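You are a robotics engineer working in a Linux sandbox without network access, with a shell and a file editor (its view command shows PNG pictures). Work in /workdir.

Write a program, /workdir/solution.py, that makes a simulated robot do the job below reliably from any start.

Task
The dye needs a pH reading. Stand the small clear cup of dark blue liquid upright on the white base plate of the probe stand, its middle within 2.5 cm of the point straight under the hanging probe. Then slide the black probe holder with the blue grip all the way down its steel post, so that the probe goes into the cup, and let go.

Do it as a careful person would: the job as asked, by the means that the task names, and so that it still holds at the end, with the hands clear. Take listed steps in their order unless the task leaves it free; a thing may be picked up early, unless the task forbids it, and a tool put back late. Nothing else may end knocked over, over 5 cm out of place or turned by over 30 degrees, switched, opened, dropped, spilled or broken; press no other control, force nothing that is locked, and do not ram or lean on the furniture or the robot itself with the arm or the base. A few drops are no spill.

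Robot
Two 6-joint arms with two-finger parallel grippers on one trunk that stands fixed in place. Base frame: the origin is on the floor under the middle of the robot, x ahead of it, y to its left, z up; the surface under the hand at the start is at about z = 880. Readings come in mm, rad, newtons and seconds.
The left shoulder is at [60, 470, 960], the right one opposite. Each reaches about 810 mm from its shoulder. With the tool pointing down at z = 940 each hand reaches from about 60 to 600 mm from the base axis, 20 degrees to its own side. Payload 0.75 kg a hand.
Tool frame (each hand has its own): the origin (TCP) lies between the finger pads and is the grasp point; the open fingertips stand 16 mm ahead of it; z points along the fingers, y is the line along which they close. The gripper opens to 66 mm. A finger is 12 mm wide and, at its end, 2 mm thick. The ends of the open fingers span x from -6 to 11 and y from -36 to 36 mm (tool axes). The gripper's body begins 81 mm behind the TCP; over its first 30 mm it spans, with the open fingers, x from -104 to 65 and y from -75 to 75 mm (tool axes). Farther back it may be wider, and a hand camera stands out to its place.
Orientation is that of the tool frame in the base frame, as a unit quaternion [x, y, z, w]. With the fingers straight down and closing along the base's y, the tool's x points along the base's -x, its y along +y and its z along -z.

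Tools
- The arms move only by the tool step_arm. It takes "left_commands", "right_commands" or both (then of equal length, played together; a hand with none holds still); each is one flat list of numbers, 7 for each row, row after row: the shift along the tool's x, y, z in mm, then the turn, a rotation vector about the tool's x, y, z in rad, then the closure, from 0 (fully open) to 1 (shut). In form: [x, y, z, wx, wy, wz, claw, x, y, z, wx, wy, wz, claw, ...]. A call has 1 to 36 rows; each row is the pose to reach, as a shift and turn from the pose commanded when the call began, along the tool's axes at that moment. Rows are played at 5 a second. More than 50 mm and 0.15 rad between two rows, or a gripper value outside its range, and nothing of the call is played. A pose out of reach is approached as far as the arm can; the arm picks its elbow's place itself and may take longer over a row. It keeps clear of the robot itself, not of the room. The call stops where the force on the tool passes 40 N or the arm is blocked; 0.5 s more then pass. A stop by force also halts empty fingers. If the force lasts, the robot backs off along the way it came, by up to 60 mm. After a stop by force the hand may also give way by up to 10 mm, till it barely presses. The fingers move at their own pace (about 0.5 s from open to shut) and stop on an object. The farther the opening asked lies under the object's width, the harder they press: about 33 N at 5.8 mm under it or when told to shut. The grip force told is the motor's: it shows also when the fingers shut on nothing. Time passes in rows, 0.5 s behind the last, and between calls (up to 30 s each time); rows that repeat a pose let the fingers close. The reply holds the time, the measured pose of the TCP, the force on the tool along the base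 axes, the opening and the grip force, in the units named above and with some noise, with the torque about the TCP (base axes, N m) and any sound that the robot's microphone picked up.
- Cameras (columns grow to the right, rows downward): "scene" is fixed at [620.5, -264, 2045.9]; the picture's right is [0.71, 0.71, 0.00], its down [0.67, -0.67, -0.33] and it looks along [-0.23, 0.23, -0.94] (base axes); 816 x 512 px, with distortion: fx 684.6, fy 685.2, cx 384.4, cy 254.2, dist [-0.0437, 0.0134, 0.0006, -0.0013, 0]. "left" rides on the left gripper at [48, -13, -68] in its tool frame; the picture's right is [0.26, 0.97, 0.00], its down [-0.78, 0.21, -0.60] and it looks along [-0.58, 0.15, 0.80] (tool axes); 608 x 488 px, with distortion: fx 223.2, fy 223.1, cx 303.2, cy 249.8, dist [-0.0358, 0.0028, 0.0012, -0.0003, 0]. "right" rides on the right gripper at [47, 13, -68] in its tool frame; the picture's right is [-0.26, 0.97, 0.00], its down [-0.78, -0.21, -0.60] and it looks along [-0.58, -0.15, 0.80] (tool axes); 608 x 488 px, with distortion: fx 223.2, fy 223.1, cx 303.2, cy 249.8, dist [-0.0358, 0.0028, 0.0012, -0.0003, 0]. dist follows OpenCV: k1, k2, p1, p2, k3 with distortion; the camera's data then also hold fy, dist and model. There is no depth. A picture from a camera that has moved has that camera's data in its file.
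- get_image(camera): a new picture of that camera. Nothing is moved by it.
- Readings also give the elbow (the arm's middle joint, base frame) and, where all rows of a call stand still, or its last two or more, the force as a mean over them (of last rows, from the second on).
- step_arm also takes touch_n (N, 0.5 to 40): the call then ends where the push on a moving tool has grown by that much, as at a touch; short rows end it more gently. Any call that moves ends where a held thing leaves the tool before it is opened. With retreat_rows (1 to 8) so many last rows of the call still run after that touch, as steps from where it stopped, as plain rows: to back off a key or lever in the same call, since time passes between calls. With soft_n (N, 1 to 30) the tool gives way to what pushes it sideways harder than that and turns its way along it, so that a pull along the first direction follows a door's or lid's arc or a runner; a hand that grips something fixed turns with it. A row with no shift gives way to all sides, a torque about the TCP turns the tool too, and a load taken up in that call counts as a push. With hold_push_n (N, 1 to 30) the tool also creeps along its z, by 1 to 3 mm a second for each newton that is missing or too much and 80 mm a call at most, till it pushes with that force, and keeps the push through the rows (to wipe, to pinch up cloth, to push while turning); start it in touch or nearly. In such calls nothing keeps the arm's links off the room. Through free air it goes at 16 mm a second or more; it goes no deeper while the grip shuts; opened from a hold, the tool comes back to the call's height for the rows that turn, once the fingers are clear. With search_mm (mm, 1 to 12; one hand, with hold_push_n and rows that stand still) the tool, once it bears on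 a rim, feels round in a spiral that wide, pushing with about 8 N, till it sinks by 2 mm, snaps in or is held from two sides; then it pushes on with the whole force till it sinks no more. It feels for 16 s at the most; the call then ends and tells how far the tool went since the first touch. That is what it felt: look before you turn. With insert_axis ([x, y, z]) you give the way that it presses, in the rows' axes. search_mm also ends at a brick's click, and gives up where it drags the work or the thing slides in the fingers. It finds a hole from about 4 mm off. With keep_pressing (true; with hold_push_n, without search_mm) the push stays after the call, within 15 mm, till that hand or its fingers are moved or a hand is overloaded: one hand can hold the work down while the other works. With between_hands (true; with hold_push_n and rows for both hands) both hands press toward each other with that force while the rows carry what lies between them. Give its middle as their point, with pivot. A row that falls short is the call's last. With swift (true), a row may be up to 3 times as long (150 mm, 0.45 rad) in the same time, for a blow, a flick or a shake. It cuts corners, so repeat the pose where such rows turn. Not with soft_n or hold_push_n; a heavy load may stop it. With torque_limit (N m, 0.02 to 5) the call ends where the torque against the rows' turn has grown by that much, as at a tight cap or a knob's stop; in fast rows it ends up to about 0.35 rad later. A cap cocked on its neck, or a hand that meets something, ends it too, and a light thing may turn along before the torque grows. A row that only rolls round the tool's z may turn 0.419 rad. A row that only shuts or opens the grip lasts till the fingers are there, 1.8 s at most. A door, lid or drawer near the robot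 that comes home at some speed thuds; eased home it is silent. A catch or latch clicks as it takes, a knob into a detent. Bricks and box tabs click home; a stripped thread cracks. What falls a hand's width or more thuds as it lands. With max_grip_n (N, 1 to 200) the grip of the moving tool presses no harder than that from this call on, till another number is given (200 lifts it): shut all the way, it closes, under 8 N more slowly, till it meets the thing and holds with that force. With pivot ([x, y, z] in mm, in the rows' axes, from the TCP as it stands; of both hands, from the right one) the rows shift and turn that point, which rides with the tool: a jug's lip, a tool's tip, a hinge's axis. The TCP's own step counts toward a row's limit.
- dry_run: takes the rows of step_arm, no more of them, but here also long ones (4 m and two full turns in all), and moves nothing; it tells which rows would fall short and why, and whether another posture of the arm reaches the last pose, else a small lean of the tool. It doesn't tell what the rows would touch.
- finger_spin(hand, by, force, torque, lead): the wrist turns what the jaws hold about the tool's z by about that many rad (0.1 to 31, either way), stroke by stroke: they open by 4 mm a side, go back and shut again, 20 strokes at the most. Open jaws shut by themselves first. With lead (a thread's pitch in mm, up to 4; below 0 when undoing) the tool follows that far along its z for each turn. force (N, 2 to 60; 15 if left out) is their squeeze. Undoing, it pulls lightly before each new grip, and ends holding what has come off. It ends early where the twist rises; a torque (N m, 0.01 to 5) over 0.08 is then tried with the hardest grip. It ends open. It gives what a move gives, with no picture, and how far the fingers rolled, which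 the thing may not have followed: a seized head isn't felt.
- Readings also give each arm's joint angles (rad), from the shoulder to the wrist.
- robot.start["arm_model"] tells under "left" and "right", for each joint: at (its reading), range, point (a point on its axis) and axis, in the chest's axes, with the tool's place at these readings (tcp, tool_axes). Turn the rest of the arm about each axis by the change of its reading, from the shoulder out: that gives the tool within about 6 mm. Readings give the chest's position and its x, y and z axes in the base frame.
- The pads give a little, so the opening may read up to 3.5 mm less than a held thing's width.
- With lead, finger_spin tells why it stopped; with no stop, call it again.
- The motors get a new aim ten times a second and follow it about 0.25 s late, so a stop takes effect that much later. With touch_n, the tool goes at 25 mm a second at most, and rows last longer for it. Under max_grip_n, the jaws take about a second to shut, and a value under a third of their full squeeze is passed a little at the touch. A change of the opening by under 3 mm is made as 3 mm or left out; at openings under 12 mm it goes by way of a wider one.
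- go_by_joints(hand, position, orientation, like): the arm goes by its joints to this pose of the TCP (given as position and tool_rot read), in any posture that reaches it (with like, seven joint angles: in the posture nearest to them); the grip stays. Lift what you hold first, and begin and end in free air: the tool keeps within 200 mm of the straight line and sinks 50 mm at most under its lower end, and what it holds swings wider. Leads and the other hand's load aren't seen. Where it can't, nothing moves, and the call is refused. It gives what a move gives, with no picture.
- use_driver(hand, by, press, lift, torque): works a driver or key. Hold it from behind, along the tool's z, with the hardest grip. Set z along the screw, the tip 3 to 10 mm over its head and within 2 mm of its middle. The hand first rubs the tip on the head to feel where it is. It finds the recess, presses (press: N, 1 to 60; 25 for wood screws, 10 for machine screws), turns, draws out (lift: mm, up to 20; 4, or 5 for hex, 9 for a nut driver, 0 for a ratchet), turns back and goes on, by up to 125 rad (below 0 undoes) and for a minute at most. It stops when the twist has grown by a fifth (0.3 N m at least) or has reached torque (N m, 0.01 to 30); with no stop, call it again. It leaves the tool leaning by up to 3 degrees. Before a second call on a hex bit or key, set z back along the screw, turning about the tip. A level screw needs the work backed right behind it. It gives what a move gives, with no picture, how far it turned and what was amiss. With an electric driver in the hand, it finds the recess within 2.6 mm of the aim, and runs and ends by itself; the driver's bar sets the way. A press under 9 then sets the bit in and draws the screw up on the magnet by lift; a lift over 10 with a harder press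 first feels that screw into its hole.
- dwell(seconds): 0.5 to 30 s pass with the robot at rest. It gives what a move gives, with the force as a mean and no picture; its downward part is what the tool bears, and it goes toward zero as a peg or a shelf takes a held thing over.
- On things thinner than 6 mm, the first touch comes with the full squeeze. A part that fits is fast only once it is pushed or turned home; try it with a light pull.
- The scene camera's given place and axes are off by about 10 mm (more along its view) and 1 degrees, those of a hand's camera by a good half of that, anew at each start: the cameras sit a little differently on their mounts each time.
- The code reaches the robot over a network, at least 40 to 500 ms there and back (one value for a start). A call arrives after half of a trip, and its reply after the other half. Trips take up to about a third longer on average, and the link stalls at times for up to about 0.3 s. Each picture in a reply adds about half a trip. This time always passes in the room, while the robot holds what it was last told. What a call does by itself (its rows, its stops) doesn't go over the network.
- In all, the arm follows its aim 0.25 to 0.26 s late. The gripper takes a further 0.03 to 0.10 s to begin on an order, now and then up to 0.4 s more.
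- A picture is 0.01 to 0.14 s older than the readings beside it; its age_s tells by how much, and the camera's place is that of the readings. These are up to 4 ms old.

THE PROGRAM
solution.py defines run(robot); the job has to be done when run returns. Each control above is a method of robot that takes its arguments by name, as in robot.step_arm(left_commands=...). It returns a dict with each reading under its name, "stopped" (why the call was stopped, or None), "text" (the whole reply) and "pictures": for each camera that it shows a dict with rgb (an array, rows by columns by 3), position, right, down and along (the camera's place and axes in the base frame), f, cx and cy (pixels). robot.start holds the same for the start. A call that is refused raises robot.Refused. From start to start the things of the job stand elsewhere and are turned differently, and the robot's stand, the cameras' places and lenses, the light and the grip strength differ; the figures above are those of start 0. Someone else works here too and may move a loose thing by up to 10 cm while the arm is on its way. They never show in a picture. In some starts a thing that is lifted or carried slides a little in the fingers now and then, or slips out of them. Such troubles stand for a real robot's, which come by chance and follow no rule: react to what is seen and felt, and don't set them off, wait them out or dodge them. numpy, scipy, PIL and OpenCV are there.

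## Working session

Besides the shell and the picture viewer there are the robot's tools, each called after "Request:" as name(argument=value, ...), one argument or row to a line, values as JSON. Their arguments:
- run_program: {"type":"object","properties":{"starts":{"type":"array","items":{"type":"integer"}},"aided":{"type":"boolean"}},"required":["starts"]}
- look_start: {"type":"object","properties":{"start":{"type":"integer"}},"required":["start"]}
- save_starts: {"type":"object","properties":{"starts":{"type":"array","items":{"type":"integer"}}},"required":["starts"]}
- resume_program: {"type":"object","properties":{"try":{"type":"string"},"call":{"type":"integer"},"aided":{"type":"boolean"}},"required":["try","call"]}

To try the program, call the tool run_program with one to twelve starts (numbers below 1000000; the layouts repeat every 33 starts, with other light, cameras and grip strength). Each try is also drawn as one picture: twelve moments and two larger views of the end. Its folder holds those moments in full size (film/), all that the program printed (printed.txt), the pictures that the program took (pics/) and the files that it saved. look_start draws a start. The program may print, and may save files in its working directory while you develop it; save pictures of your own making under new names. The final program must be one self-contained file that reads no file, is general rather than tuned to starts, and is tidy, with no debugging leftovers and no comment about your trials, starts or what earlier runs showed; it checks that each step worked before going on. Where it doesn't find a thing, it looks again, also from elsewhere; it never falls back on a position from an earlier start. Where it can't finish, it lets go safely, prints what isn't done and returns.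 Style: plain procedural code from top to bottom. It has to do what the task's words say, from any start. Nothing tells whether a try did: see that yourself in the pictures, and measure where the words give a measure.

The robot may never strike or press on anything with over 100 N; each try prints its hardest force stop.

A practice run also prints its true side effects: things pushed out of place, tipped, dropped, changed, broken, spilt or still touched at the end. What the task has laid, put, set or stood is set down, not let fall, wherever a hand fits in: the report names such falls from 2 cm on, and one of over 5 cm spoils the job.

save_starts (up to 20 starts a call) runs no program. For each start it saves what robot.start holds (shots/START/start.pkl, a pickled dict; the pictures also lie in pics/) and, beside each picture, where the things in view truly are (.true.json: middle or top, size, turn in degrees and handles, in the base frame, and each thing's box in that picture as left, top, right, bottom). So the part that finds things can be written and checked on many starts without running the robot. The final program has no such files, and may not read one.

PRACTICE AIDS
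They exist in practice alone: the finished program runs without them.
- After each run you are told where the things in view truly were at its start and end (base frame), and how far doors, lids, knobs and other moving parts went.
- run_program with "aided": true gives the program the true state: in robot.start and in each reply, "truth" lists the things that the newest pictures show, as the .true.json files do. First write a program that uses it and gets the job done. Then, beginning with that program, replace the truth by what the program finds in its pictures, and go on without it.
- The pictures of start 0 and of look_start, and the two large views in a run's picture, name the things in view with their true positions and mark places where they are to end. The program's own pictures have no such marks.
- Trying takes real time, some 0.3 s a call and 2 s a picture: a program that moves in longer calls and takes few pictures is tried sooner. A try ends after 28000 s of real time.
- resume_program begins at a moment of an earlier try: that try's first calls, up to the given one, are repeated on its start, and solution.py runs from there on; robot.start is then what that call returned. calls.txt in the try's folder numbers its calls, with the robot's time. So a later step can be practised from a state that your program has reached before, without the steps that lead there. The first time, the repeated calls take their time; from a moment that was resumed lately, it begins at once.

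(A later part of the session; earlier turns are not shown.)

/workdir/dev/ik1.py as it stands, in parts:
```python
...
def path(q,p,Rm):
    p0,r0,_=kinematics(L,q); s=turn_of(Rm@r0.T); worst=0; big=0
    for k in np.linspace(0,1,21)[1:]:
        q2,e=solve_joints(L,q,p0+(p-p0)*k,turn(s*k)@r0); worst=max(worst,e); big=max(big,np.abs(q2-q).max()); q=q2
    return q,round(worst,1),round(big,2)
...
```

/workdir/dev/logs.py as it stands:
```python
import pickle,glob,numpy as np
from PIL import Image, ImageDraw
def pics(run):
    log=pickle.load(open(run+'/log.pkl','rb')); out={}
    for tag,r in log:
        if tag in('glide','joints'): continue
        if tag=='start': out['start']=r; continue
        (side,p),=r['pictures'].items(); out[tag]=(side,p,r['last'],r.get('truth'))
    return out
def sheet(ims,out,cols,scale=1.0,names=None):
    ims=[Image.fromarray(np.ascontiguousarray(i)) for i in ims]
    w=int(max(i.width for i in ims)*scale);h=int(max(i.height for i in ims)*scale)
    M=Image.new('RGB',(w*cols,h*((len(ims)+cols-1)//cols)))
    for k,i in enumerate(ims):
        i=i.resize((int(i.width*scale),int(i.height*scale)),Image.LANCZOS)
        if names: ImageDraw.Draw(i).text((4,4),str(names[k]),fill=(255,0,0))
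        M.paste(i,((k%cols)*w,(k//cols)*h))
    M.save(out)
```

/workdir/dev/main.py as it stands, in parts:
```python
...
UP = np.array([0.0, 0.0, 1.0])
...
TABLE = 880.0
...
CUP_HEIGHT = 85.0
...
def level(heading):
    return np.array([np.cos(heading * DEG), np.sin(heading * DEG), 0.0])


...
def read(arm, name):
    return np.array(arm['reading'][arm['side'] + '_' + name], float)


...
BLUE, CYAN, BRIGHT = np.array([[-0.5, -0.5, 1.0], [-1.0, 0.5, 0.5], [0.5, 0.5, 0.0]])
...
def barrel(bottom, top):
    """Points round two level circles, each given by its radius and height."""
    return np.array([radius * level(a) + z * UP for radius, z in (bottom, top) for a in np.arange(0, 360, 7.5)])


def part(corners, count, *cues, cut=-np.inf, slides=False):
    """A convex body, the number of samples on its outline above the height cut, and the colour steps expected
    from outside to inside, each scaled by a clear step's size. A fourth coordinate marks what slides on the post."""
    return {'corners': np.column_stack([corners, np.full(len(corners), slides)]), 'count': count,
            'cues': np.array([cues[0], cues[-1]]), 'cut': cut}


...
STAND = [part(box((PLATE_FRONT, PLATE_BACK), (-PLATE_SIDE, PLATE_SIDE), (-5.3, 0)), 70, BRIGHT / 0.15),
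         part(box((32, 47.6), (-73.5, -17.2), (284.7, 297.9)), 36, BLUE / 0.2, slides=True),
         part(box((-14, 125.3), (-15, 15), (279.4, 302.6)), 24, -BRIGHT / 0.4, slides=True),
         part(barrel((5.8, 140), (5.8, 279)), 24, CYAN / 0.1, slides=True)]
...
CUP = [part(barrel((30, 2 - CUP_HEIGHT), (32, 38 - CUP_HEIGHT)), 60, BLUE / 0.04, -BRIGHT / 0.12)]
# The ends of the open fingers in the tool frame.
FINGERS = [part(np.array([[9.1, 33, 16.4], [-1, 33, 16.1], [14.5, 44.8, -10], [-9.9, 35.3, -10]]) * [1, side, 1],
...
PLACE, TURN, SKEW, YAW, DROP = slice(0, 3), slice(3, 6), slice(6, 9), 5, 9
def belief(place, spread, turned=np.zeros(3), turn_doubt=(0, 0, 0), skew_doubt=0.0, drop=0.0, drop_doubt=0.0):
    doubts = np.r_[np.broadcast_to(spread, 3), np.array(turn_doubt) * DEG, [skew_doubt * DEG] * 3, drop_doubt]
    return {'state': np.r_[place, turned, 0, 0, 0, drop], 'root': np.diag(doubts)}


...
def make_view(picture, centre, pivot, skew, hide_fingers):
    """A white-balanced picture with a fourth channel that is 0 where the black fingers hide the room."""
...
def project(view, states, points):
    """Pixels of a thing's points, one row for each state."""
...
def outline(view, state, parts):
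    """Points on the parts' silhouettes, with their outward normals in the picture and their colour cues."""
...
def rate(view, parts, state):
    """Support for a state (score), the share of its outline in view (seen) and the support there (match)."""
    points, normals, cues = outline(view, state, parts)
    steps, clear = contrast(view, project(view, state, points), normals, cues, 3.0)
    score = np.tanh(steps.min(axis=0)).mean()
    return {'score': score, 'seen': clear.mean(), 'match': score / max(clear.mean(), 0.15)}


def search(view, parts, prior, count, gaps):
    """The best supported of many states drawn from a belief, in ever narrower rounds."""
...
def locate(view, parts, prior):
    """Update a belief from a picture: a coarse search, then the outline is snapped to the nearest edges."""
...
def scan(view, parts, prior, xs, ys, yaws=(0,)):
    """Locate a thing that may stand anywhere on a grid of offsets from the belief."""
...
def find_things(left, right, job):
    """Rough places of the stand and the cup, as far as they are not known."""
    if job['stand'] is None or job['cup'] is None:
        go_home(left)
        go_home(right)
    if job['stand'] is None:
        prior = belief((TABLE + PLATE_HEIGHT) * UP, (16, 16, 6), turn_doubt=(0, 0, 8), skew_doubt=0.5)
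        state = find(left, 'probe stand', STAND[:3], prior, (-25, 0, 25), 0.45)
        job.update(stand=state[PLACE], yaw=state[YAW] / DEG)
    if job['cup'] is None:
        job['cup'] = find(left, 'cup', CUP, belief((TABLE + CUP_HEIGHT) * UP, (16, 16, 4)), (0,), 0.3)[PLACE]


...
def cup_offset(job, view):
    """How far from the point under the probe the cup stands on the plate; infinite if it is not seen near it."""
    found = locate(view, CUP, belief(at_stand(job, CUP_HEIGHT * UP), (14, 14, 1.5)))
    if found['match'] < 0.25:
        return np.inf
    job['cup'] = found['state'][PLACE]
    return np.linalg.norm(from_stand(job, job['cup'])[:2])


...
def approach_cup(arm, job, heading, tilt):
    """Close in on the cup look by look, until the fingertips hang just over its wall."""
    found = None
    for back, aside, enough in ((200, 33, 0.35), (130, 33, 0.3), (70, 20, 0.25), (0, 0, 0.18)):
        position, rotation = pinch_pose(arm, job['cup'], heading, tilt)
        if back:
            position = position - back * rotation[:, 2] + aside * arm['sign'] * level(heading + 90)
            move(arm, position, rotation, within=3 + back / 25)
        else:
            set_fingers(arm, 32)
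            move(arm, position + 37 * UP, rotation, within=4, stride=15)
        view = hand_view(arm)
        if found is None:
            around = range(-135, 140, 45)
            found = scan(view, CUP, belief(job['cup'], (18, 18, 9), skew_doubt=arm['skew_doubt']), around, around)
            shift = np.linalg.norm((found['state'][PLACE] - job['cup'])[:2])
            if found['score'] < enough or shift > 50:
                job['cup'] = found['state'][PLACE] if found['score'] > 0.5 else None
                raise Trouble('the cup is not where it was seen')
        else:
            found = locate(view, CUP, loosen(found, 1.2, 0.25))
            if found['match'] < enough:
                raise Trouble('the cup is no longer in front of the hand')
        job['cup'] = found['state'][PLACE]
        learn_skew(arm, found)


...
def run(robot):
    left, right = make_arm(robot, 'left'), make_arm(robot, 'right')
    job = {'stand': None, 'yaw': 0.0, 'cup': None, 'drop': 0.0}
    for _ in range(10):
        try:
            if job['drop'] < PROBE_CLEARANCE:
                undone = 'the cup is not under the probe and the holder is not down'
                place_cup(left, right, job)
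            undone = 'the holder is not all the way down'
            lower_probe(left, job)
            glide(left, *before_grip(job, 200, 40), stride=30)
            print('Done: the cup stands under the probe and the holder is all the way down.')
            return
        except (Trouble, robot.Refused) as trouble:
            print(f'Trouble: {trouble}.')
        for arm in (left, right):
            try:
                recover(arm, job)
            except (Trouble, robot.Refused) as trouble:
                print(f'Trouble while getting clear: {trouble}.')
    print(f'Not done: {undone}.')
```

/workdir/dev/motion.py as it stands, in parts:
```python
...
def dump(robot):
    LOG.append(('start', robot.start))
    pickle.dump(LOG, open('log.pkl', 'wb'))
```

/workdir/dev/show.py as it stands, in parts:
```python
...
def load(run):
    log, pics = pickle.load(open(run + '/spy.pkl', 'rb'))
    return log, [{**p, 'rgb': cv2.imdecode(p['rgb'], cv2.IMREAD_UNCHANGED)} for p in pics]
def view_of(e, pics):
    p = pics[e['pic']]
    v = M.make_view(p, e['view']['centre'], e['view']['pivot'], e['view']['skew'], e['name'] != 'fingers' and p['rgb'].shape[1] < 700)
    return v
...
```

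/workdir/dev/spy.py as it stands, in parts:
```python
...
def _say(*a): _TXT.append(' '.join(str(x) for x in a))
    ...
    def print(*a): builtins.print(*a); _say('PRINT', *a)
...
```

Request:
save_starts(
  starts=[1020,1021,1022,1023,1024,1025,1026,1027,1028,1029,1030,1031,1032,1033,1034,1035,1036,1037,1038,1039],
)

```text
shots/1020: start.pkl, pics/000_scene.true.json, pics/000_right.true.json, pics/000_left.true.json
shots/1021: start.pkl, pics/000_scene.true.json, pics/000_right.true.json, pics/000_left.true.json
shots/1022: start.pkl, pics/000_scene.true.json, pics/000_right.true.json, pics/000_left.true.json
shots/1023: start.pkl, pics/000_scene.true.json, pics/000_right.true.json, pics/000_left.true.json
shots/1024: start.pkl, pics/000_scene.true.json, pics/000_right.true.json, pics/000_left.true.json
shots/1025: start.pkl, pics/000_scene.true.json, pics/000_right.true.json, pics/000_left.true.json
shots/1026: start.pkl, pics/000_scene.true.json, pics/000_right.true.json, pics/000_left.true.json
shots/1027: start.pkl, pics/000_scene.true.json, pics/000_right.true.json, pics/000_left.true.json
shots/1028: start.pkl, pics/000_scene.true.json, pics/000_right.true.json, pics/000_left.true.json
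shots/1029: start.pkl, pics/000_scene.true.json, pics/000_right.true.json, pics/000_left.true.json
shots/1030: start.pkl, pics/000_scene.true.json, pics/000_right.true.json, pics/000_left.true.json
shots/1031: start.pkl, pics/000_scene.true.json, pics/000_right.true.json, pics/000_left.true.json
shots/1032: start.pkl, pics/000_scene.true.json, pics/000_right.true.json, pics/000_left.true.json
shots/1033: start.pkl, pics/000_scene.true.json, pics/000_right.true.json, pics/000_left.true.json
shots/1034: start.pkl, pics/000_scene.true.json, pics/000_right.true.json, pics/000_left.true.json
shots/1035: start.pkl, pics/000_scene.true.json, pics/000_right.true.json, pics/000_left.true.json
shots/1036: start.pkl, pics/000_scene.true.json, pics/000_right.true.json, pics/000_left.true.json
shots/1037: start.pkl, pics/000_scene.true.json, pics/000_right.true.json, pics/000_left.true.json
shots/1038: start.pkl, pics/000_scene.true.json, pics/000_right.true.json, pics/000_left.true.json
shots/1039: start.pkl, pics/000_scene.true.json, pics/000_right.true.json, pics/000_left.true.json
```

Request:
save_starts(
  starts=[1040,1041,1042,1043,1044,1045,1046,1047,1048,1049,1050,1051,1052,1053,1054,1055,1056,1057,1058,1059],
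)

```text
shots/1040: start.pkl, pics/000_scene.true.json, pics/000_right.true.json, pics/000_left.true.json
shots/1041: start.pkl, pics/000_scene.true.json, pics/000_right.true.json, pics/000_left.true.json
shots/1042: start.pkl, pics/000_scene.true.json, pics/000_right.true.json, pics/000_left.true.json
shots/1043: start.pkl, pics/000_scene.true.json, pics/000_right.true.json, pics/000_left.true.json
shots/1044: start.pkl, pics/000_scene.true.json, pics/000_right.true.json, pics/000_left.true.json
shots/1045: start.pkl, pics/000_scene.true.json, pics/000_right.true.json, pics/000_left.true.json
shots/1046: start.pkl, pics/000_scene.true.json, pics/000_right.true.json, pics/000_left.true.json
shots/1047: start.pkl, pics/000_scene.true.json, pics/000_right.true.json, pics/000_left.true.json
shots/1048: start.pkl, pics/000_scene.true.json, pics/000_right.true.json, pics/000_left.true.json
shots/1049: start.pkl, pics/000_scene.true.json, pics/000_right.true.json, pics/000_left.true.json
shots/1050: start.pkl, pics/000_scene.true.json, pics/000_right.true.json, pics/000_left.true.json
shots/1051: start.pkl, pics/000_scene.true.json, pics/000_right.true.json, pics/000_left.true.json
shots/1052: start.pkl, pics/000_scene.true.json, pics/000_right.true.json, pics/000_left.true.json
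shots/1053: start.pkl, pics/000_scene.true.json, pics/000_right.true.json, pics/000_left.true.json
shots/1054: start.pkl, pics/000_scene.true.json, pics/000_right.true.json, pics/000_left.true.json
shots/1055: start.pkl, pics/000_scene.true.json, pics/000_right.true.json, pics/000_left.true.json
shots/1056: start.pkl, pics/000_scene.true.json, pics/000_right.true.json, pics/000_left.true.json
shots/1057: start.pkl, pics/000_scene.true.json, pics/000_right.true.json, pics/000_left.true.json
shots/1058: start.pkl, pics/000_scene.true.json, pics/000_right.true.json, pics/000_left.true.json
shots/1059: start.pkl, pics/000_scene.true.json, pics/000_right.true.json, pics/000_left.true.json
```

Request:
save_starts(
  starts=[1060,1061,1062,1063,1064,1065,1066,1067,1068,1069,1070,1071,1072,1073,1074,1075,1076,1077,1078,1079],
)

```text
shots/1060: start.pkl, pics/000_scene.true.json, pics/000_right.true.json, pics/000_left.true.json
shots/1061: start.pkl, pics/000_scene.true.json, pics/000_right.true.json, pics/000_left.true.json
shots/1062: start.pkl, pics/000_scene.true.json, pics/000_right.true.json, pics/000_left.true.json
shots/1063: start.pkl, pics/000_scene.true.json, pics/000_right.true.json, pics/000_left.true.json
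shots/1064: start.pkl, pics/000_scene.true.json, pics/000_right.true.json, pics/000_left.true.json
shots/1065: start.pkl, pics/000_scene.true.json, pics/000_right.true.json, pics/000_left.true.json
shots/1066: start.pkl, pics/000_scene.true.json, pics/000_right.true.json, pics/000_left.true.json
shots/1067: start.pkl, pics/000_scene.true.json, pics/000_right.true.json, pics/000_left.true.json
shots/1068: start.pkl, pics/000_scene.true.json, pics/000_right.true.json, pics/000_left.true.json
shots/1069: start.pkl, pics/000_scene.true.json, pics/000_right.true.json, pics/000_left.true.json
shots/1070: start.pkl, pics/000_scene.true.json, pics/000_right.true.json, pics/000_left.true.json
shots/1071: start.pkl, pics/000_scene.true.json, pics/000_right.true.json, pics/000_left.true.json
shots/1072: start.pkl, pics/000_scene.true.json, pics/000_right.true.json, pics/000_left.true.json
shots/1073: start.pkl, pics/000_scene.true.json, pics/000_right.true.json, pics/000_left.true.json
shots/1074: start.pkl, pics/000_scene.true.json, pics/000_right.true.json, pics/000_left.true.json
shots/1075: start.pkl, pics/000_scene.true.json, pics/000_right.true.json, pics/000_left.true.json
shots/1076: start.pkl, pics/000_scene.true.json, pics/000_right.true.json, pics/000_left.true.json
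shots/1077: start.pkl, pics/000_scene.true.json, pics/000_right.true.json, pics/000_left.true.json
shots/1078: start.pkl, pics/000_scene.true.json, pics/000_right.true.json, pics/000_left.true.json
shots/1079: start.pkl, pics/000_scene.true.json, pics/000_right.true.json, pics/000_left.true.json
```

```bash
cd /workdir && python3 -c "
import json;print(json.dumps(json.load(open('shots/1000/pics/000_scene.true.json')))[:900])"
```

```text
{"time_s": 0.0, "things": [{"name": "sample cup", "centre": [595.0, -72.0, 923.0], "size": [72.0, 70.0, 85.0], "yaw": 63.0, "tilt": 0, "foot_top_z": [880.0, 965.0], "box": [437, 360, 483, 407]}, {"name": "pH meter stand", "top": [566.0, 120.0, 892.0], "size": [84.0, 84.0], "yaw": -90.0}, {"name": "pH electrode arm", "centre": [614.0, 115.0, 1174.0], "handles": [[606.0, 70.0, 1182.0]], "moves": "slides", "axis": [0.0, 0.0, -1.0], "now": 0.0, "shut_open": [0.0, 122.0], "box": [559, 275, 656, 385]}, {"name": "buffer bottle", "centre": [466.0, 660.0, 964.0], "size": [68.0, 68.0, 168.0], "yaw": -90.0, "tilt": 0, "foot_top_z": [880.0, 1048.0], "box": [764, 133, 819, 192]}, {"name": "flower food jug", "centre": [496.0, -320.0, 950.0], "size": [100.0, 98.0, 140.0], "yaw": -90.0, "tilt": 0, "foot_top_z": [880.0, 1020.0], "box": [256, 347, 327, 415]}, {"name": "buffer cup", "centre": [416.0, 242.0
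```

```bash
cd /workdir && cat > dev/scene_eval.py <<'E'
import sys, os, pickle, json, time, importlib, numpy as np
os.environ['OMP_NUM_THREADS']='1'
sys.path.insert(0,'/workdir/dev')
import main as M
from multiprocessing import Pool
def one(n):
    s=pickle.load(open(f'shots/{n}/start.pkl','rb')); p=s['pictures']['scene']
    T={t['name']:t for t in json.load(open(f'shots/{n}/pics/000_scene.true.json'))['things']}
    v=M.make_view(p,p['position'],p['position'],np.zeros(3),False)
    xs, ys = range(290, 760, 45), range(-450, 500, 45)
    st=M.scan(v,M.STAND[:3],M.belief((M.TABLE+M.PLATE_HEIGHT)*M.UP,(16,16,6),turn_doubt=(0,0,8),skew_doubt=0.5),xs,ys,(-25,0,25))
    cu=M.scan(v,M.CUP,M.belief((M.TABLE+M.CUP_HEIGHT)*M.UP,(16,16,4)),xs,ys)
    G=np.array(T['pH electrode arm']['centre'][:2])+[-48,5]
    c=np.array(T['sample cup']['centre'][:2]) if 'sample cup' in T else np.array([np.nan]*2)
    return n,st['score'],st['state'][:2]-G,st['state'][5]/M.DEG,cu['score'],cu['state'][:2]-c
if __name__=='__main__':
    ns=sorted(int(x) for x in os.listdir('shots'))
    with Pool(2) as P: R=P.map(one,ns)
    pickle.dump(R,open('dev/scene_eval.pkl','wb'))
    for n,ss,se,yaw,cs,ce in R:
        if ss<0.7 or cs<0.65 or np.linalg.norm(se)>32 or not np.linalg.norm(ce)<35 or abs(yaw)>2.5:
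            print(n,'stand %.2f'%ss,se.round(),'yaw %.1f'%yaw,'cup %.2f'%cs,ce.round())
    print('n',len(R),'stand err rms',np.sqrt(np.mean([r[2]**2 for r in R],0)),'cup',np.sqrt(np.nanmean([r[5]**2 for r in R],0)),'yaw',np.std([r[3] for r in R]))
E
time python3 dev/scene_eval.py
```

```text
1 stand 0.88 [  6. -14.] yaw 1.0 cup 0.34 [ 17. -18.]
12 stand 0.76 [-21.  -2.] yaw 0.8 cup 0.62 [-14. -10.]
14 stand 0.95 [8. 8.] yaw -0.9 cup 0.71 [20. 30.]
15 stand 0.73 [  2. -11.] yaw -0.2 cup 0.55 [ 10. -23.]
18 stand 0.96 [ 1. -5.] yaw -0.4 cup 0.61 [-4. -2.]
24 stand 0.67 [-6. -8.] yaw -0.2 cup 0.78 [-8.  1.]
29 stand 0.97 [-2. -1.] yaw -0.1 cup 0.52 [-12.   1.]
1004 stand 0.76 [11. 18.] yaw 0.2 cup 0.30 [17. 19.]
1011 stand 0.77 [-8.  5.] yaw -0.7 cup 0.58 [-20.  11.]
1035 stand 0.69 [9. 6.] yaw -0.6 cup 0.95 [ 7. -8.]
1044 stand 0.93 [5. 7.] yaw -0.7 cup 0.65 [-13.   2.]
1050 stand 0.94 [10. -6.] yaw 0.8 cup 0.87 [ 29. -29.]
1053 stand 0.98 [10. -0.] yaw -0.7 cup 0.48 [  9. -14.]
1054 stand 0.83 [-7. -3.] yaw 0.5 cup 0.38 [-4.  0.]
1062 stand 0.97 [20. 21.] yaw -0.7 cup 0.73 [ 4. 36.]
1066 stand 0.87 [-29.  12.] yaw 0.1 cup 0.92 [-40.  17.]
n 113 stand err rms [9.32761265 8.94813887] cup [13.75733201 13.69803471] yaw 0.6412334045617224
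real	9m16.653s
user	17m4.341s
sys	0m12.440s
```

```bash
cd /workdir && cat > dev/crop.py <<'E'
import sys,json,cv2,numpy as np
ims=[]
for n in sys.argv[2:]:
    im=cv2.imread(f'shots/{n}/pics/000_scene.png')
    t=[t for t in json.load(open(f'shots/{n}/pics/000_scene.true.json'))['things'] if t['name']=='sample cup'][0]
    l,tp,r,b=t['box']; cx,cy=(l+r)//2,(tp+b)//2
    im=cv2.copyMakeBorder(im,60,60,60,60,cv2.BORDER_CONSTANT)
    c=cv2.resize(im[cy+10:cy+110,cx+10:cx+110],None,fx=3,fy=3,interpolation=cv2.INTER_CUBIC)
    cv2.putText(c,n,(4,16),0,0.6,(0,0,255),1); ims.append(c)
cv2.imwrite(sys.argv[1],np.hstack(ims))
E
python3 dev/crop.py dev/v1.png 1004 1054 1 1053 29
cat > dev/false_eval.py <<'E'
import sys, os, pickle, json, numpy as np, cv2
os.environ['OMP_NUM_THREADS']='1'
sys.path.insert(0,'/workdir/dev')
import main as M
from multiprocessing import Pool
def one(n):
    s=pickle.load(open(f'shots/{n}/start.pkl','rb')); p=dict(s['pictures']['scene'])
    T={t['name']:t for t in json.load(open(f'shots/{n}/pics/000_scene.true.json'))['things']}
    l,t,r,b=T['sample cup']['box']
    m=np.zeros(p['rgb'].shape[:2],np.uint8); m[max(t-6,0):b+6,max(l-6,0):r+6]=1
    p['rgb']=cv2.inpaint(np.ascontiguousarray(p['rgb']),m,3,cv2.INPAINT_TELEA)
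    v=M.make_view(p,p['position'],p['position'],np.zeros(3),False)
    xs, ys = range(290, 760, 45), range(-450, 500, 45)
    cu=M.scan(v,M.CUP,M.belief((M.TABLE+M.CUP_HEIGHT)*M.UP,(16,16,4)),xs,ys)
    G=np.array(T['pH electrode arm']['centre'][:2])+[-48,5]
    return n,cu['score'],cu['state'][:2]-G
if __name__=='__main__':
    ns=sorted(int(x) for x in os.listdir('shots'))
    with Pool(2) as P: R=P.map(one,ns)
    R.sort(key=lambda r:-r[1])
    for n,s,e in R[:15]: print(n,'%.2f'%s,e.round())
    print(np.percentile([r[1] for r in R],[10,50,90]))
E
time python3 dev/false_eval.py
```

```text
1074 0.41 [-228.  203.]
1043 0.40 [-25. 107.]
1073 0.35 [ -1. 345.]
1047 0.34 [13. 86.]
29 0.33 [-15. 110.]
1021 0.33 [118. 113.]
1057 0.31 [130.  -8.]
1076 0.31 [  7. 380.]
1041 0.31 [222.  37.]
1024 0.30 [132. 105.]
1044 0.30 [107. 113.]
1035 0.30 [151. 118.]
1075 0.29 [16. 77.]
32 0.29 [37. 90.]
1077 0.28 [117. -70.]
[0.09370088 0.20864223 0.29574818]
real	1m39.641s
user	3m5.930s
sys	0m0.874s
```

View /workdir/dev/v1.png

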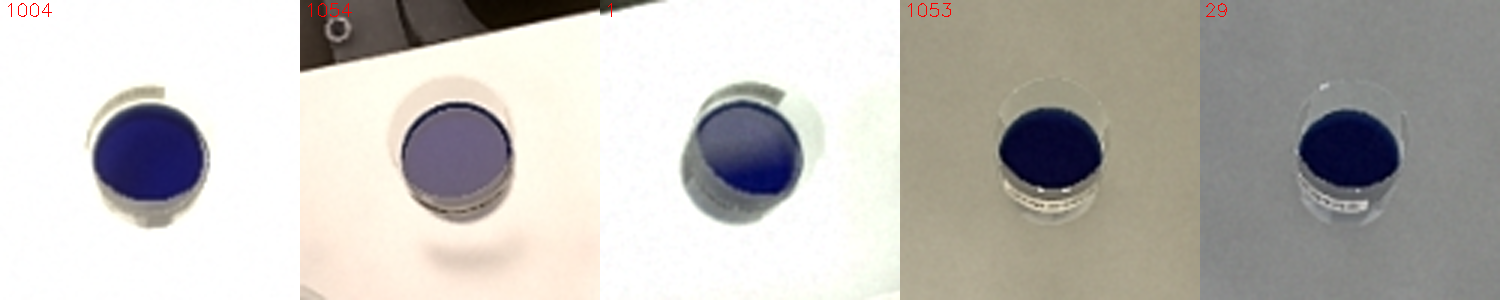

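```bash
cd /workdir && cat > dev/shape_eval.py <<'E'
import sys, os, pickle, json, numpy as np, cv2
os.environ['OMP_NUM_THREADS']='1'
sys.path.insert(0,'/workdir/dev')
import main as M
from multiprocessing import Pool
H=M.CUP_HEIGHT
V={'barrel':M.CUP,
   'disc':[M.part(M.barrel((32,37-H),(32,38-H)),60,M.BLUE/0.04,-M.BRIGHT/0.12)],
   'half':[M.part(M.barrel((31,24-H),(32,38-H)),60,M.BLUE/0.04,-M.BRIGHT/0.12)],
   'discS':[M.part(M.barrel((32,37-H),(32,38-H)),60,M.BLUE/0.07,-M.BRIGHT/0.25)],
   'halfS':[M.part(M.barrel((31,24-H),(32,38-H)),60,M.BLUE/0.07,-M.BRIGHT/0.25)]}
R0={r[0]:r for r in pickle.load(open('dev/scene_eval.pkl','rb'))}
def one(n):
    s=pickle.load(open(f'shots/{n}/start.pkl','rb')); p=dict(s['pictures']['scene'])
    T={t['name']:t for t in json.load(open(f'shots/{n}/pics/000_scene.true.json'))['things']}
    c=np.array(T['sample cup']['centre'][:2])+R0[n][5]
    v=M.make_view(p,p['position'],p['position'],np.zeros(3),False)
    true=[M.locate(v,S,M.belief(np.r_[c,965],(10,10,4)))['score'] for S in V.values()]
    l,t,r,b=T['sample cup']['box']
    m=np.zeros(p['rgb'].shape[:2],np.uint8); m[max(t-6,0):b+6,max(l-6,0):r+6]=1
    p['rgb']=cv2.inpaint(np.ascontiguousarray(p['rgb']),m,3,cv2.INPAINT_TELEA)
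    v=M.make_view(p,p['position'],p['position'],np.zeros(3),False)
    xs, ys = range(290, 760, 45), range(-450, 500, 45)
    false=[M.scan(v,S,M.belief((M.TABLE+M.CUP_HEIGHT)*M.UP,(16,16,4)),xs,ys)['score'] for S in V.values()]
    return true,false
if __name__=='__main__':
    ns=sorted(int(x) for x in os.listdir('shots'))
    with Pool(2) as P: R=np.array(P.map(one,ns))
    np.set_printoptions(precision=2,suppress=True)
    for i,k in enumerate(V): print(k,'true',np.sort(R[:,0,i])[:6],np.median(R[:,0,i]).round(2),'false',np.sort(R[:,1,i])[-5:],'margin',np.sort(R[:,0,i]-R[:,1,i])[:4])
E
time timeout 570 python3 dev/shape_eval.py
```

```text
barrel true [0.3  0.34 0.38 0.43 0.48 0.52] 0.89 false [0.33 0.33 0.37 0.41 0.47] margin [0.03 0.15 0.19 0.19]
disc true [0.44 0.52 0.55 0.55 0.56 0.58] 0.95 false [0.5  0.52 0.54 0.57 0.57] margin [0.08 0.09 0.15 0.16]
half true [0.43 0.43 0.45 0.45 0.49 0.52] 0.91 false [0.44 0.45 0.46 0.47 0.51] margin [0.12 0.13 0.17 0.19]
discS true [0.44 0.51 0.55 0.56 0.56 0.56] 0.89 false [0.44 0.45 0.47 0.48 0.51] margin [0.09 0.16 0.18 0.23]
halfS true [0.45 0.47 0.47 0.49 0.5  0.53] 0.84 false [0.38 0.39 0.4  0.42 0.42] margin [0.14 0.17 0.19 0.22]
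real	8m44.181s
user	16m25.857s
sys	0m1.104s
```

```bash
cd /workdir && cat > dev/t8.py <<'E'
import sys, os, pickle, json, numpy as np, cv2
sys.path.insert(0,'/workdir/dev')
import main as M
H=M.CUP_HEIGHT
S=[M.part(M.barrel((32,37-H),(32,38-H)),60,M.BLUE/0.07,-M.BRIGHT/0.25)]
R0={r[0]:r for r in pickle.load(open('dev/scene_eval.pkl','rb'))}
out=[]
for n in R0:
    s=pickle.load(open(f'shots/{n}/start.pkl','rb')); p=dict(s['pictures']['scene'])
    T={t['name']:t for t in json.load(open(f'shots/{n}/pics/000_scene.true.json'))['things']}
    c=np.array(T['sample cup']['centre'][:2])+R0[n][5]
    v=M.make_view(p,p['position'],p['position'],np.zeros(3),False)
    f=M.locate(v,S,M.belief(np.r_[c,965],(10,10,4)))
    px=M.project(v,f['state'],M.outline(v,f['state'],S)[0])[0]
    cx,cy=px.mean(0).astype(int)
    im=cv2.copyMakeBorder(p['rgb'][...,::-1],60,60,60,60,cv2.BORDER_CONSTANT)
    cr=cv2.resize(im[cy+25:cy+95,cx+25:cx+95],None,fx=4,fy=4,interpolation=cv2.INTER_CUBIC)
    for x,y in px[::2]: cv2.circle(cr,(int((x-cx+35.5)*4),int((y-cy+35.5)*4)),1,(0,0,255),-1)
    cv2.putText(cr,'%d %.2f'%(n,f['score']),(4,16),0,0.6,(0,0,255),1)
    out.append((f['score'],n,cr))
out.sort(key=lambda o:o[:2])
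cv2.imwrite('dev/v1.png',np.vstack([np.hstack([o[2] for o in out[i:i+5]]) for i in (0,5)]))
E
python3 dev/t8.py
```

```text
(no output)
```

View /workdir/dev/v1.png

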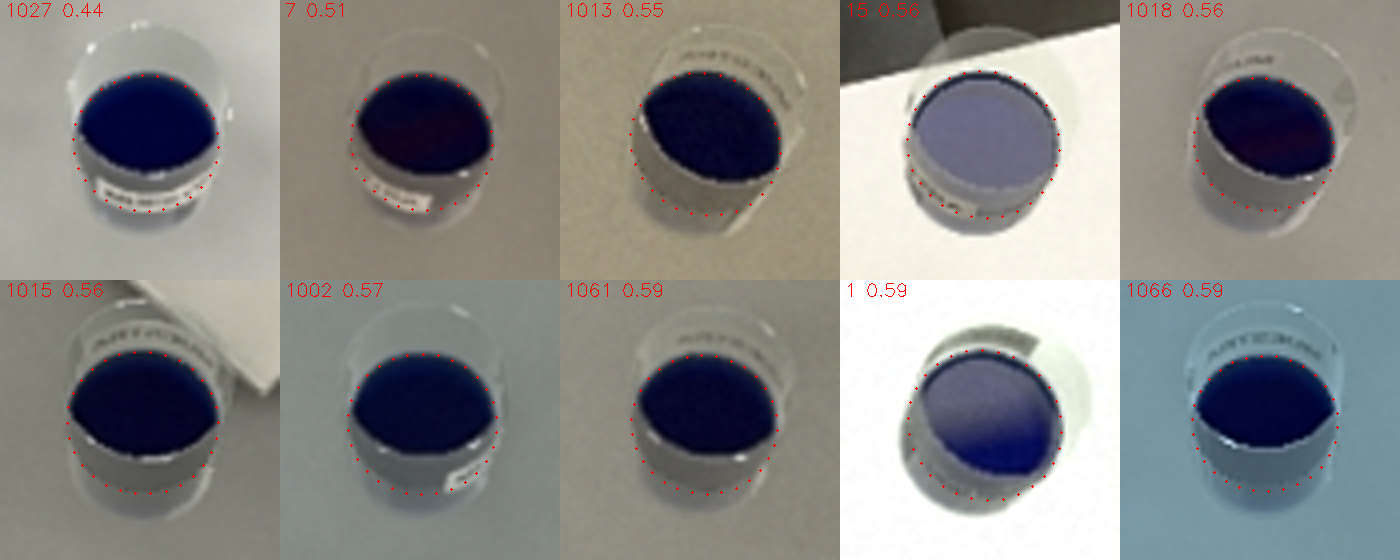

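```bash
cd /workdir && cat > dev/hand_eval.py <<'E'
import sys, os, glob, re, pickle, numpy as np
os.environ['OMP_NUM_THREADS']='1'
sys.path.insert(0,'/workdir/dev')
import main as M
from show import load, view_of
from multiprocessing import Pool
def one(d):
    log,pics=load(d); L=open(d+'/spy.txt').read().split('\n'); out=[]; stage=None; k=0
    rng=np.random.default_rng(1)
    for l in L:
        if l=='take_cup': stage='look'; k=0
        if l=='inspect_plate': stage='plate'
        if l=='lower_probe': stage='probe'
        if 'locate cup' in l and stage:
            i=int(l.split('#')[1]); m=float(re.search(r'match (\S+)',l).group(1)); name=stage
            if stage=='look':
                k+=1; name='look%d'%k if k<=4 else 'held'
                if k>4 and k%2==0: continue
            e=log[i]; v=view_of(e,pics); f=[]
            if name.startswith('look') and k>1:
                for r in (20,35,60,90):
                    a=rng.uniform(0,360); pr={'state':e['prior']['state'].copy(),'root':e['prior']['root']}
                    pr['state'][:2]=e['state'][:2]+r*M.level(a)[:2]
                    g=M.locate(v,M.CUP,pr); f.append((r,g['match'],np.linalg.norm((g['state']-e['state'])[:3])))
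            out.append((d[5:],i,name,m,f))
    return out
if __name__=='__main__':
    ds=sorted(sum((glob.glob('runs/%s_*'%a) for a in sys.argv[1:]),[]))
    with Pool(2) as P: R=sum(P.map(one,ds),[])
    pickle.dump(R,open('dev/hand_eval.pkl','wb'))
    np.set_printoptions(precision=2,suppress=True,linewidth=200)
    for n in ('look1','look2','look3','look4','held','plate','probe'):
        t=np.sort([r[3] for r in R if r[2]==n])
        if n=='plate': print('  plate empty max',t[t<0.3][-5:]); t=t[t>=0.3]
        print(n,len(t),'true',t[:8],np.median(t))
        for j in range(4):
            f=[r[4][j] for r in R if r[2]==n and r[4]]
            if f: print('    shift',f[0][0],'wrong fits',np.sort([x[1] for x in f if x[2]>8])[-10:],'found again',sum(x[2]<=8 for x in f))
E
time python3 dev/hand_eval.py 018 019 020
```

```text
look1 49 true [0.64 0.64 0.65 0.68 0.69 0.7  0.7  0.71] 0.83
look2 49 true [0.48 0.63 0.64 0.68 0.69 0.7  0.7  0.7 ] 0.84
    shift 20 wrong fits [0.53 0.55 0.6  0.66 0.76 0.77 0.78 0.84 0.85 0.88] found again 0
    shift 35 wrong fits [0.   0.01 0.05 0.06 0.06 0.08 0.08 0.17 0.22 0.43] found again 0
    shift 60 wrong fits [-0.03 -0.03 -0.02 -0.01  0.01  0.02  0.03  0.03  0.06  0.07] found again 0
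    shift 90 wrong fits [-0.06 -0.06 -0.06 -0.05 -0.05 -0.05 -0.05 -0.04 -0.04 -0.02] found again 0
look3 49 true [0.55 0.62 0.62 0.65 0.68 0.69 0.71 0.71] 0.85
    shift 20 wrong fits [0.03 0.03 0.03 0.03 0.04 0.04 0.06 0.07 0.07 0.82] found again 0
    shift 35 wrong fits [-0.01 -0.01 -0.01 -0.    0.    0.01  0.02  0.03  0.03  0.07] found again 0
    shift 60 wrong fits [-0.08 -0.08 -0.08 -0.07 -0.07 -0.07 -0.06 -0.02  0.03  0.04] found again 0
    shift 90 wrong fits [-0.03 -0.03 -0.03 -0.02 -0.02  0.    0.    0.    0.    0.  ] found again 0
look4 49 true [0.29 0.51 0.54 0.55 0.56 0.57 0.59 0.6 ] 0.79
    shift 20 wrong fits [-0.02 -0.01 -0.01  0.    0.01  0.01  0.01  0.02  0.02  0.1 ] found again 0
    shift 35 wrong fits [-0.   -0.    0.01  0.01  0.03  0.04  0.05  0.06  0.13  0.13] found again 0
    shift 60 wrong fits [-0.07 -0.06 -0.04 -0.02 -0.01 -0.01 -0.    0.    0.    0.01] found again 0
    shift 90 wrong fits [0.   0.   0.   0.   0.   0.   0.   0.   0.01 0.04] found again 0
held 158 true [0.25 0.27 0.41 0.44 0.48 0.51 0.51 0.52] 0.775
  plate empty max [-0.04 -0.01  0.    0.03  0.03]
plate 32 true [0.64 0.65 0.7  0.7  0.71 0.71 0.72 0.74] 0.875
probe 32 true [0.56 0.63 0.69 0.71 0.73 0.74 0.74 0.75] 0.81
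real	0m45.996s
user	1m27.186s
sys	0m2.364s
```

```bash
cd /workdir && cat > dev/hand_eval2.py <<'E'
import sys, os, glob, re, pickle, numpy as np
os.environ['OMP_NUM_THREADS']='1'
sys.path.insert(0,'/workdir/dev')
FLOOR=float(sys.argv[1])
src=open('/workdir/dev/main.py').read().replace('np.tanh(steps.min(axis=0))','np.maximum(np.tanh(steps.min(axis=0)),%r)'%FLOOR)
import main as M
exec(src,M.__dict__)
from show import load, view_of
from multiprocessing import Pool
R0=pickle.load(open('dev/hand_eval.pkl','rb'))
def one(d):
    log,pics=load('runs/'+d); out=[]; rng=np.random.default_rng(1)
    for _,i,name,m,_ in [r for r in R0 if r[0]==d]:
        e=log[i]; v=view_of(e,pics); f=[]
        t=M.locate(v,M.CUP,e['prior'])
        if name=='plate' and m<0.3: name='empty'
        if name.startswith('look') and name!='look1':
            for r in (20,35,60):
                a=rng.uniform(0,360); pr={'state':e['prior']['state'].copy(),'root':e['prior']['root']}
                pr['state'][:2]=e['state'][:2]+r*M.level(a)[:2]
                g=M.locate(v,M.CUP,pr); f.append((r,g['match'],np.linalg.norm((g['state']-e['state'])[:3])))
        out.append((d,i,name,t['match'],f,np.linalg.norm((t['state']-e['state'])[:3])))
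    return out
if __name__=='__main__':
    ds=sorted({r[0] for r in R0})
    with Pool(2) as P: R=sum(P.map(one,ds),[])
    np.set_printoptions(precision=2,suppress=True,linewidth=200)
    for n in ('look1','look2','look3','look4','held','plate','probe','empty'):
        t=np.sort([r[3] for r in R if r[2]==n])
        print(n,len(t),'true',t[:6] if n!='empty' else t[-6:],'moved',np.sort([r[5] for r in R if r[2]==n])[-3:],end=' ')
        f=[x[1] for r in R if r[2]==n for x in r[4] if x[2]>8 and (x[0]>20 or n!='look2')]
        print('false',np.sort(f)[-6:])
E
for f in -1 -0.2 0; do echo floor $f; python3 dev/hand_eval2.py $f; done
```

```text
floor -1
look1 49 true [0.63 0.64 0.65 0.68 0.69 0.7 ] moved [8.67 8.79 9.26] false []
look2 49 true [0.48 0.62 0.64 0.68 0.69 0.7 ] moved [0.25 0.3  0.31] false [0.07 0.08 0.09 0.17 0.22 0.43]
look3 49 true [0.55 0.62 0.62 0.65 0.68 0.69] moved [0.13 0.13 0.15] false [0.1  0.12 0.12 0.13 0.14 0.15]
look4 49 true [0.29 0.52 0.54 0.55 0.56 0.57] moved [0.11 0.2  0.27] false [0.03 0.03 0.04 0.04 0.06 0.07]
held 158 true [0.26 0.26 0.27 0.44 0.48 0.5 ] moved [1.48 1.97 3.79] false []
plate 32 true [0.64 0.65 0.7  0.7  0.71 0.71] moved [0.09 0.09 0.1 ] false []
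probe 32 true [0.56 0.63 0.69 0.72 0.73 0.74] moved [0.1  0.11 0.13] false []
empty 38 true [-0.02 -0.01 -0.01  0.01  0.02  0.04] moved [71.65 71.76 72.83] false []
floor -0.2
look1 49 true [0.7  0.7  0.71 0.73 0.74 0.74] moved [8.67 8.79 9.26] false []
look2 49 true [0.63 0.68 0.69 0.73 0.74 0.74] moved [0.21 0.25 0.3 ] false [0.13 0.13 0.14 0.19 0.25 0.5 ]
look3 49 true [0.67 0.67 0.68 0.71 0.72 0.74] moved [0.13 0.15 0.15] false [0.16 0.17 0.18 0.18 0.19 0.19]
look4 49 true [0.46 0.59 0.62 0.62 0.62 0.64] moved [0.1  0.11 0.2 ] false [0.06 0.06 0.07 0.07 0.1  0.1 ]
held 158 true [0.36 0.36 0.37 0.51 0.52 0.55] moved [1.51 2.11 3.84] false []
plate 32 true [0.67 0.68 0.71 0.72 0.73 0.73] moved [0.1  0.1  0.12] false []
probe 32 true [0.59 0.64 0.69 0.72 0.73 0.74] moved [0.11 0.11 0.13] false []
empty 38 true [0.1  0.1  0.11 0.13 0.13 0.13] moved [71.8  72.26 73.46] false []
floor 0
look1 49 true [0.72 0.72 0.73 0.75 0.76 0.76] moved [8.67 8.79 9.26] false []
look2 49 true [0.68 0.7  0.72 0.75 0.75 0.75] moved [0.18 0.2  0.2 ] false [0.19 0.19 0.21 0.28 0.28 0.55]
look3 49 true [0.69 0.7  0.71 0.73 0.73 0.76] moved [0.13 0.15 0.24] false [0.21 0.22 0.24 0.24 0.24 0.25]
look4 49 true [0.53 0.64 0.64 0.64 0.66 0.66] moved [0.2  0.25 0.79] false [0.11 0.13 0.13 0.14 0.15 0.15]
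held 158 true [0.42 0.43 0.5  0.55 0.56 0.58] moved [0.64 1.26 2.22] false []
plate 32 true [0.7  0.71 0.73 0.74 0.75 0.75] moved [0.08 0.1  0.18] false []
probe 32 true [0.63 0.68 0.71 0.74 0.74 0.74] moved [0.09 0.09 0.11] false []
empty 38 true [0.18 0.18 0.18 0.19 0.19 0.2 ] moved [72.08 72.16 73.46] false []
```

```bash
cd /workdir && python3 - <<'E'
s=open('dev/main.py').read()
s=s.replace("""    score = np.tanh(steps.min(axis=0)).mean()
""","""    score = np.maximum(np.tanh(steps.min(axis=0)), -0.2).mean()  # a label may hide a part of the outline
""")
open('dev/main.py','w').write(s)
s=open('dev/shape_eval.py').read()
import re
s=s.replace("""   'disc':[M.part(M.barrel((32,37-H),(32,38-H)),60,M.BLUE/0.04,-M.BRIGHT/0.12)],
   'half':[M.part(M.barrel((31,24-H),(32,38-H)),60,M.BLUE/0.04,-M.BRIGHT/0.12)],
   'discS':[M.part(M.barrel((32,37-H),(32,38-H)),60,M.BLUE/0.07,-M.BRIGHT/0.25)],
""","""   'smallS':[M.part(M.barrel((29,30-H),(30,38-H)),60,M.BLUE/0.07,-M.BRIGHT/0.25)],
   'halfSS':[M.part(M.barrel((31,24-H),(32,38-H)),60,M.BLUE/0.1,-M.BRIGHT/0.35)],
""")
open('dev/shape_eval.py','w').write(s)
E
time timeout 570 python3 dev/shape_eval.py
```

```text
barrel true [0.45 0.5  0.56 0.58 0.59 0.61] 0.89 false [0.47 0.48 0.49 0.5  0.58] margin [0.07 0.14 0.15 0.18]
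smallS true [0.64 0.64 0.65 0.65 0.66 0.67] 1.0 false [0.49 0.5  0.5  0.5  0.57] margin [0.24 0.26 0.27 0.28]
halfSS true [0.47 0.48 0.51 0.55 0.55 0.56] 0.79 false [0.35 0.36 0.36 0.37 0.39] margin [0.2  0.21 0.21 0.22]
halfS true [0.51 0.53 0.54 0.57 0.58 0.59] 0.84 false [0.39 0.39 0.44 0.45 0.46] margin [0.2  0.21 0.21 0.21]
real	7m2.569s
user	13m8.550s
sys	0m1.114s
```

```bash
cd /workdir && python3 - <<'E'
import re
s=open('dev/shape_eval.py').read()
a=s.index("V={"); b=s.index("R0=")
s=s[:a]+"""V={'30SS':[M.part(M.barrel((29,30-H),(30,38-H)),60,M.BLUE/0.1,-M.BRIGHT/0.35)],
   '28SS':[M.part(M.barrel((28,34-H),(28,38-H)),60,M.BLUE/0.1,-M.BRIGHT/0.35)],
   '28S':[M.part(M.barrel((28,34-H),(28,38-H)),60,M.BLUE/0.07,-M.BRIGHT/0.25)],
   '29SM':[M.part(M.barrel((29,32-H),(29,38-H)),60,M.BLUE/0.1,-M.BRIGHT/0.2)]}
"""+s[b:]
open('dev/shape_eval.py','w').write(s)
E
time timeout 570 python3 dev/shape_eval.py
```

```text
30SS true [0.62 0.62 0.62 0.62 0.64 0.65] 0.98 false [0.41 0.44 0.44 0.44 0.48] margin [0.25 0.26 0.3  0.3 ]
28SS true [0.66 0.7  0.71 0.71 0.72 0.73] 0.97 false [0.5  0.51 0.52 0.53 0.56] margin [0.22 0.32 0.32 0.34]
28S true [0.73 0.73 0.75 0.75 0.76 0.77] 0.99 false [0.57 0.58 0.59 0.6  0.63] margin [0.19 0.3  0.31 0.32]
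29SM true [0.66 0.67 0.68 0.69 0.69 0.71] 0.99 false [0.5  0.52 0.53 0.54 0.57] margin [0.19 0.23 0.26 0.29]
real	7m29.956s
user	14m4.246s
sys	0m1.022s
```

```bash
cd /workdir && python3 - <<'E'
s=open('dev/main.py').read()
def rep(a,b):
    global s
    assert s.count(a)==1,a
    s=s.replace(a,b)
rep("""# The ends of the open fingers""","""# From high above, only the liquid's surface is plainly blue.
SURFACE = [part(barrel((29, 30 - CUP_HEIGHT), (30, 38 - CUP_HEIGHT)), 60, BLUE / 0.1, -BRIGHT / 0.35)]
# The ends of the open fingers""")
rep("""        job['cup'] = find(left, 'cup', CUP, belief((TABLE + CUP_HEIGHT) * UP, (16, 16, 4)), (0,), 0.3)[PLACE]
""","""        job['cup'] = find(left, 'cup', SURFACE, belief((TABLE + CUP_HEIGHT) * UP, (16, 16, 4)), (0,), 0.52)[PLACE]
""")
rep("((200, 33, 0.35), (130, 33, 0.3), (70, 20, 0.25), (0, 0, 0.18))","((200, 33, 0.4), (130, 33, 0.35), (70, 20, 0.3), (0, 0, 0.22))")
rep("    if found['match'] < 0.25:\n        return np.inf","    if found['match'] < 0.3:\n        return np.inf")
rep("for _ in range(10):","for _ in range(12):")
open('dev/main.py','w').write(s)
E
cat > dev/fake.py <<'E'

# ======== development: pretend that the first sighting is stale or missing
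_scan0, _count = scan, {'n': 0, 'mode': None}
_find0, _scene0, _locate0 = find, scene_view, locate
_run1 = run
def run(robot):
    k = int(robot.start['pictures']['scene']['position'][0] * 10) % 3
    _count['mode'] = MODE
    _run1(robot)
def find(arm, name, *a):
    state = _find0(arm, name, *a)
    if name == 'cup' and _count['mode'] == 'stale' and _count['n'] == 0:
        _count['n'] = 1; ang = (state[0] * 37) % 360
        state[:3] += 95 * level(ang); _say('FAKE shift', ang)
    return state
def scene_view(robot):
    v = _scene0(robot)
    if _count['mode'] == 'blind':
        v['image'][..., :3] = 0.8
    return v
E
(cat dev/main.py dev/spy.py; echo "MODE='blind'"; cat dev/fake.py) > solution.py; python3 -c "import solution"
```

```text
(no output)
```

Request:
run_program(
  starts=[4,1,22],
  aided=true,
)

```text
start 4: the program ran to its end; ended at 299 s after 202 calls; force stops 1, the hardest at 40 N; side effects: none; picture: runs/025_start4/film.png
truly, at the start (base frame, mm): sample cup middle [426.0, -195.0, 923.0], turned -155.0 degrees; pH meter stand top [566.0, 120.0, 892.0], turned -90.0 degrees; pH electrode arm middle [614.0, 115.0, 1174.0], slid to 0.0 (shut 0.0, open 122.0); buffer bottle middle [466.0, 660.0, 964.0], turned -90.0 degrees; flower food jug middle [496.0, -320.0, 950.0], turned -90.0 degrees; buffer cup middle [416.0, 193.0, 923.0], turned -90.0 degrees; pH meter power switch middle [642.0, 501.0, 963.0], turned to 0.0 degrees (shut 0.0, open 90.0); pH meter calibrate button middle [642.0, 429.0, 959.0], slid to -0.0 (shut 0.0, open 4.0)
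truly, at the end (base frame, mm): sample cup middle [566.0, 114.0, 935.0], turned -95.0 degrees; pH meter stand top [566.0, 120.0, 892.0], turned -90.0 degrees; pH electrode arm middle [614.0, 115.0, 1052.0], slid to 122.0 (shut 0.0, open 122.0); buffer cup middle [416.0, 193.0, 923.0], turned -90.0 degrees; flower food jug middle [496.0, -320.0, 950.0], turned -90.0 degrees
truly, parts that move: pH electrode arm slides from 0 (shut) to 122 (open) mm: 0 at the start, 0 to 122 on the way, 122 at the end; pH meter power switch turns from 0 (shut) to 90 (open) degrees: 0 at the start, 0 to 0 on the way, 0 at the end; pH meter calibrate button slides from 0 (shut) to 4 (open) mm: -0 at the start, -0 to -0 on the way, -0 at the end
Trouble: the cup is not where it was seen.
Trouble: the cup has slid in the fingers.
Trouble: the cup slipped out of the fingers.
Done: the cup stands under the probe and the holder is all the way down.

start 1: the program ran to its end; ended at 221 s after 141 calls; force stops 0; side effects: none; picture: runs/025_start1/film.png
truly, at the start (base frame, mm): sample cup middle [408.0, 133.0, 923.0], turned -83.0 degrees; pH meter stand top [566.0, 170.0, 892.0], turned -90.0 degrees; pH electrode arm middle [614.0, 165.0, 1174.0], slid to 0.0 (shut 0.0, open 122.0); buffer cup middle [416.0, 413.0, 923.0], turned -90.0 degrees; buffer bottle cap middle [466.0, 710.0, 1043.0], turned -90.0 degrees; flower food jug middle [496.0, -270.0, 950.0], turned -90.0 degrees; buffer bottle middle [466.0, 710.0, 964.0], turned -90.0 degrees; pH meter calibrate button middle [642.0, 479.0, 959.0], slid to -0.0 (shut 0.0, open 4.0); pH meter power switch middle [642.0, 551.0, 963.0], turned to 0.0 degrees (shut 0.0, open 90.0)
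truly, at the end (base frame, mm): sample cup middle [562.0, 170.0, 935.0], turned -41.0 degrees; pH meter stand top [566.0, 170.0, 892.0], turned -90.0 degrees; pH electrode arm middle [614.0, 165.0, 1052.0], slid to 122.0 (shut 0.0, open 122.0); flower food jug middle [496.0, -270.0, 950.0], turned -90.0 degrees; buffer cup middle [416.0, 413.0, 923.0], turned -90.0 degrees
truly, parts that move: pH electrode arm slides from 0 (shut) to 122 (open) mm: 0 at the start, 0 to 122 on the way, 122 at the end; pH meter calibrate button slides from 0 (shut) to 4 (open) mm: -0 at the start, -0 to -0 on the way, -0 at the end; pH meter power switch turns from 0 (shut) to 90 (open) degrees: 0 at the start, 0 to 0 on the way, 0 at the end
Trouble: the cup is not where it was seen.
Trouble: the cup has slid in the fingers.
Done: the cup stands under the probe and the holder is all the way down.

start 22: the program ran to its end; ended at 321 s after 170 calls; force stops 0; side effects: none; picture: runs/025_start22/film.png
truly, at the start (base frame, mm): sample cup middle [531.0, -19.0, 923.0], turned 105.0 degrees; pH meter stand top [616.0, 170.0, 892.0], turned -90.0 degrees; pH electrode arm middle [664.0, 165.0, 1174.0], slid to 0.0 (shut 0.0, open 122.0); buffer cup middle [466.0, 298.0, 923.0], turned -90.0 degrees; buffer bottle cap middle [516.0, 710.0, 1043.0], turned -90.0 degrees; flower food jug middle [546.0, -270.0, 950.0], turned -90.0 degrees; buffer bottle middle [516.0, 710.0, 964.0], turned -90.0 degrees; pH meter calibrate button middle [692.0, 479.0, 959.0], slid to -0.0 (shut 0.0, open 4.0); pH meter power switch middle [692.0, 551.0, 963.0], turned to 0.0 degrees (shut 0.0, open 90.0)
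truly, at the end (base frame, mm): sample cup middle [531.0, -19.0, 923.0], turned 105.0 degrees; pH meter stand top [616.0, 170.0, 892.0], turned -90.0 degrees; pH electrode arm middle [664.0, 165.0, 1174.0], slid to 0.0 (shut 0.0, open 122.0); buffer cup middle [466.0, 298.0, 923.0], turned -90.0 degrees; flower food jug middle [546.0, -270.0, 950.0], turned -90.0 degrees
truly, parts that move: pH electrode arm slides from 0 (shut) to 122 (open) mm: 0 at the start, 0 to 0 on the way, 0 at the end; pH meter calibrate button slides from 0 (shut) to 4 (open) mm: -0 at the start, -0 to -0 on the way, -0 at the end; pH meter power switch turns from 0 (shut) to 90 (open) degrees: 0 at the start, 0 to 0 on the way, 0 at the end
Trouble: the cup is not where it was seen.
Trouble: the cup is not where it was seen.
Trouble: the cup is nowhere to be seen.
Trouble: the cup is nowhere to be seen.
Trouble: the cup is nowhere to be seen.
Trouble: the cup is nowhere to be seen.
Trouble: the cup is nowhere to be seen.
Trouble: the cup is nowhere to be seen.
Trouble: the cup is nowhere to be seen.
Trouble: the cup is nowhere to be seen.
Trouble: the cup is nowhere to be seen.
Trouble: the cup is nowhere to be seen.
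Not done: the cup is not under the probe and the holder is not down.
```

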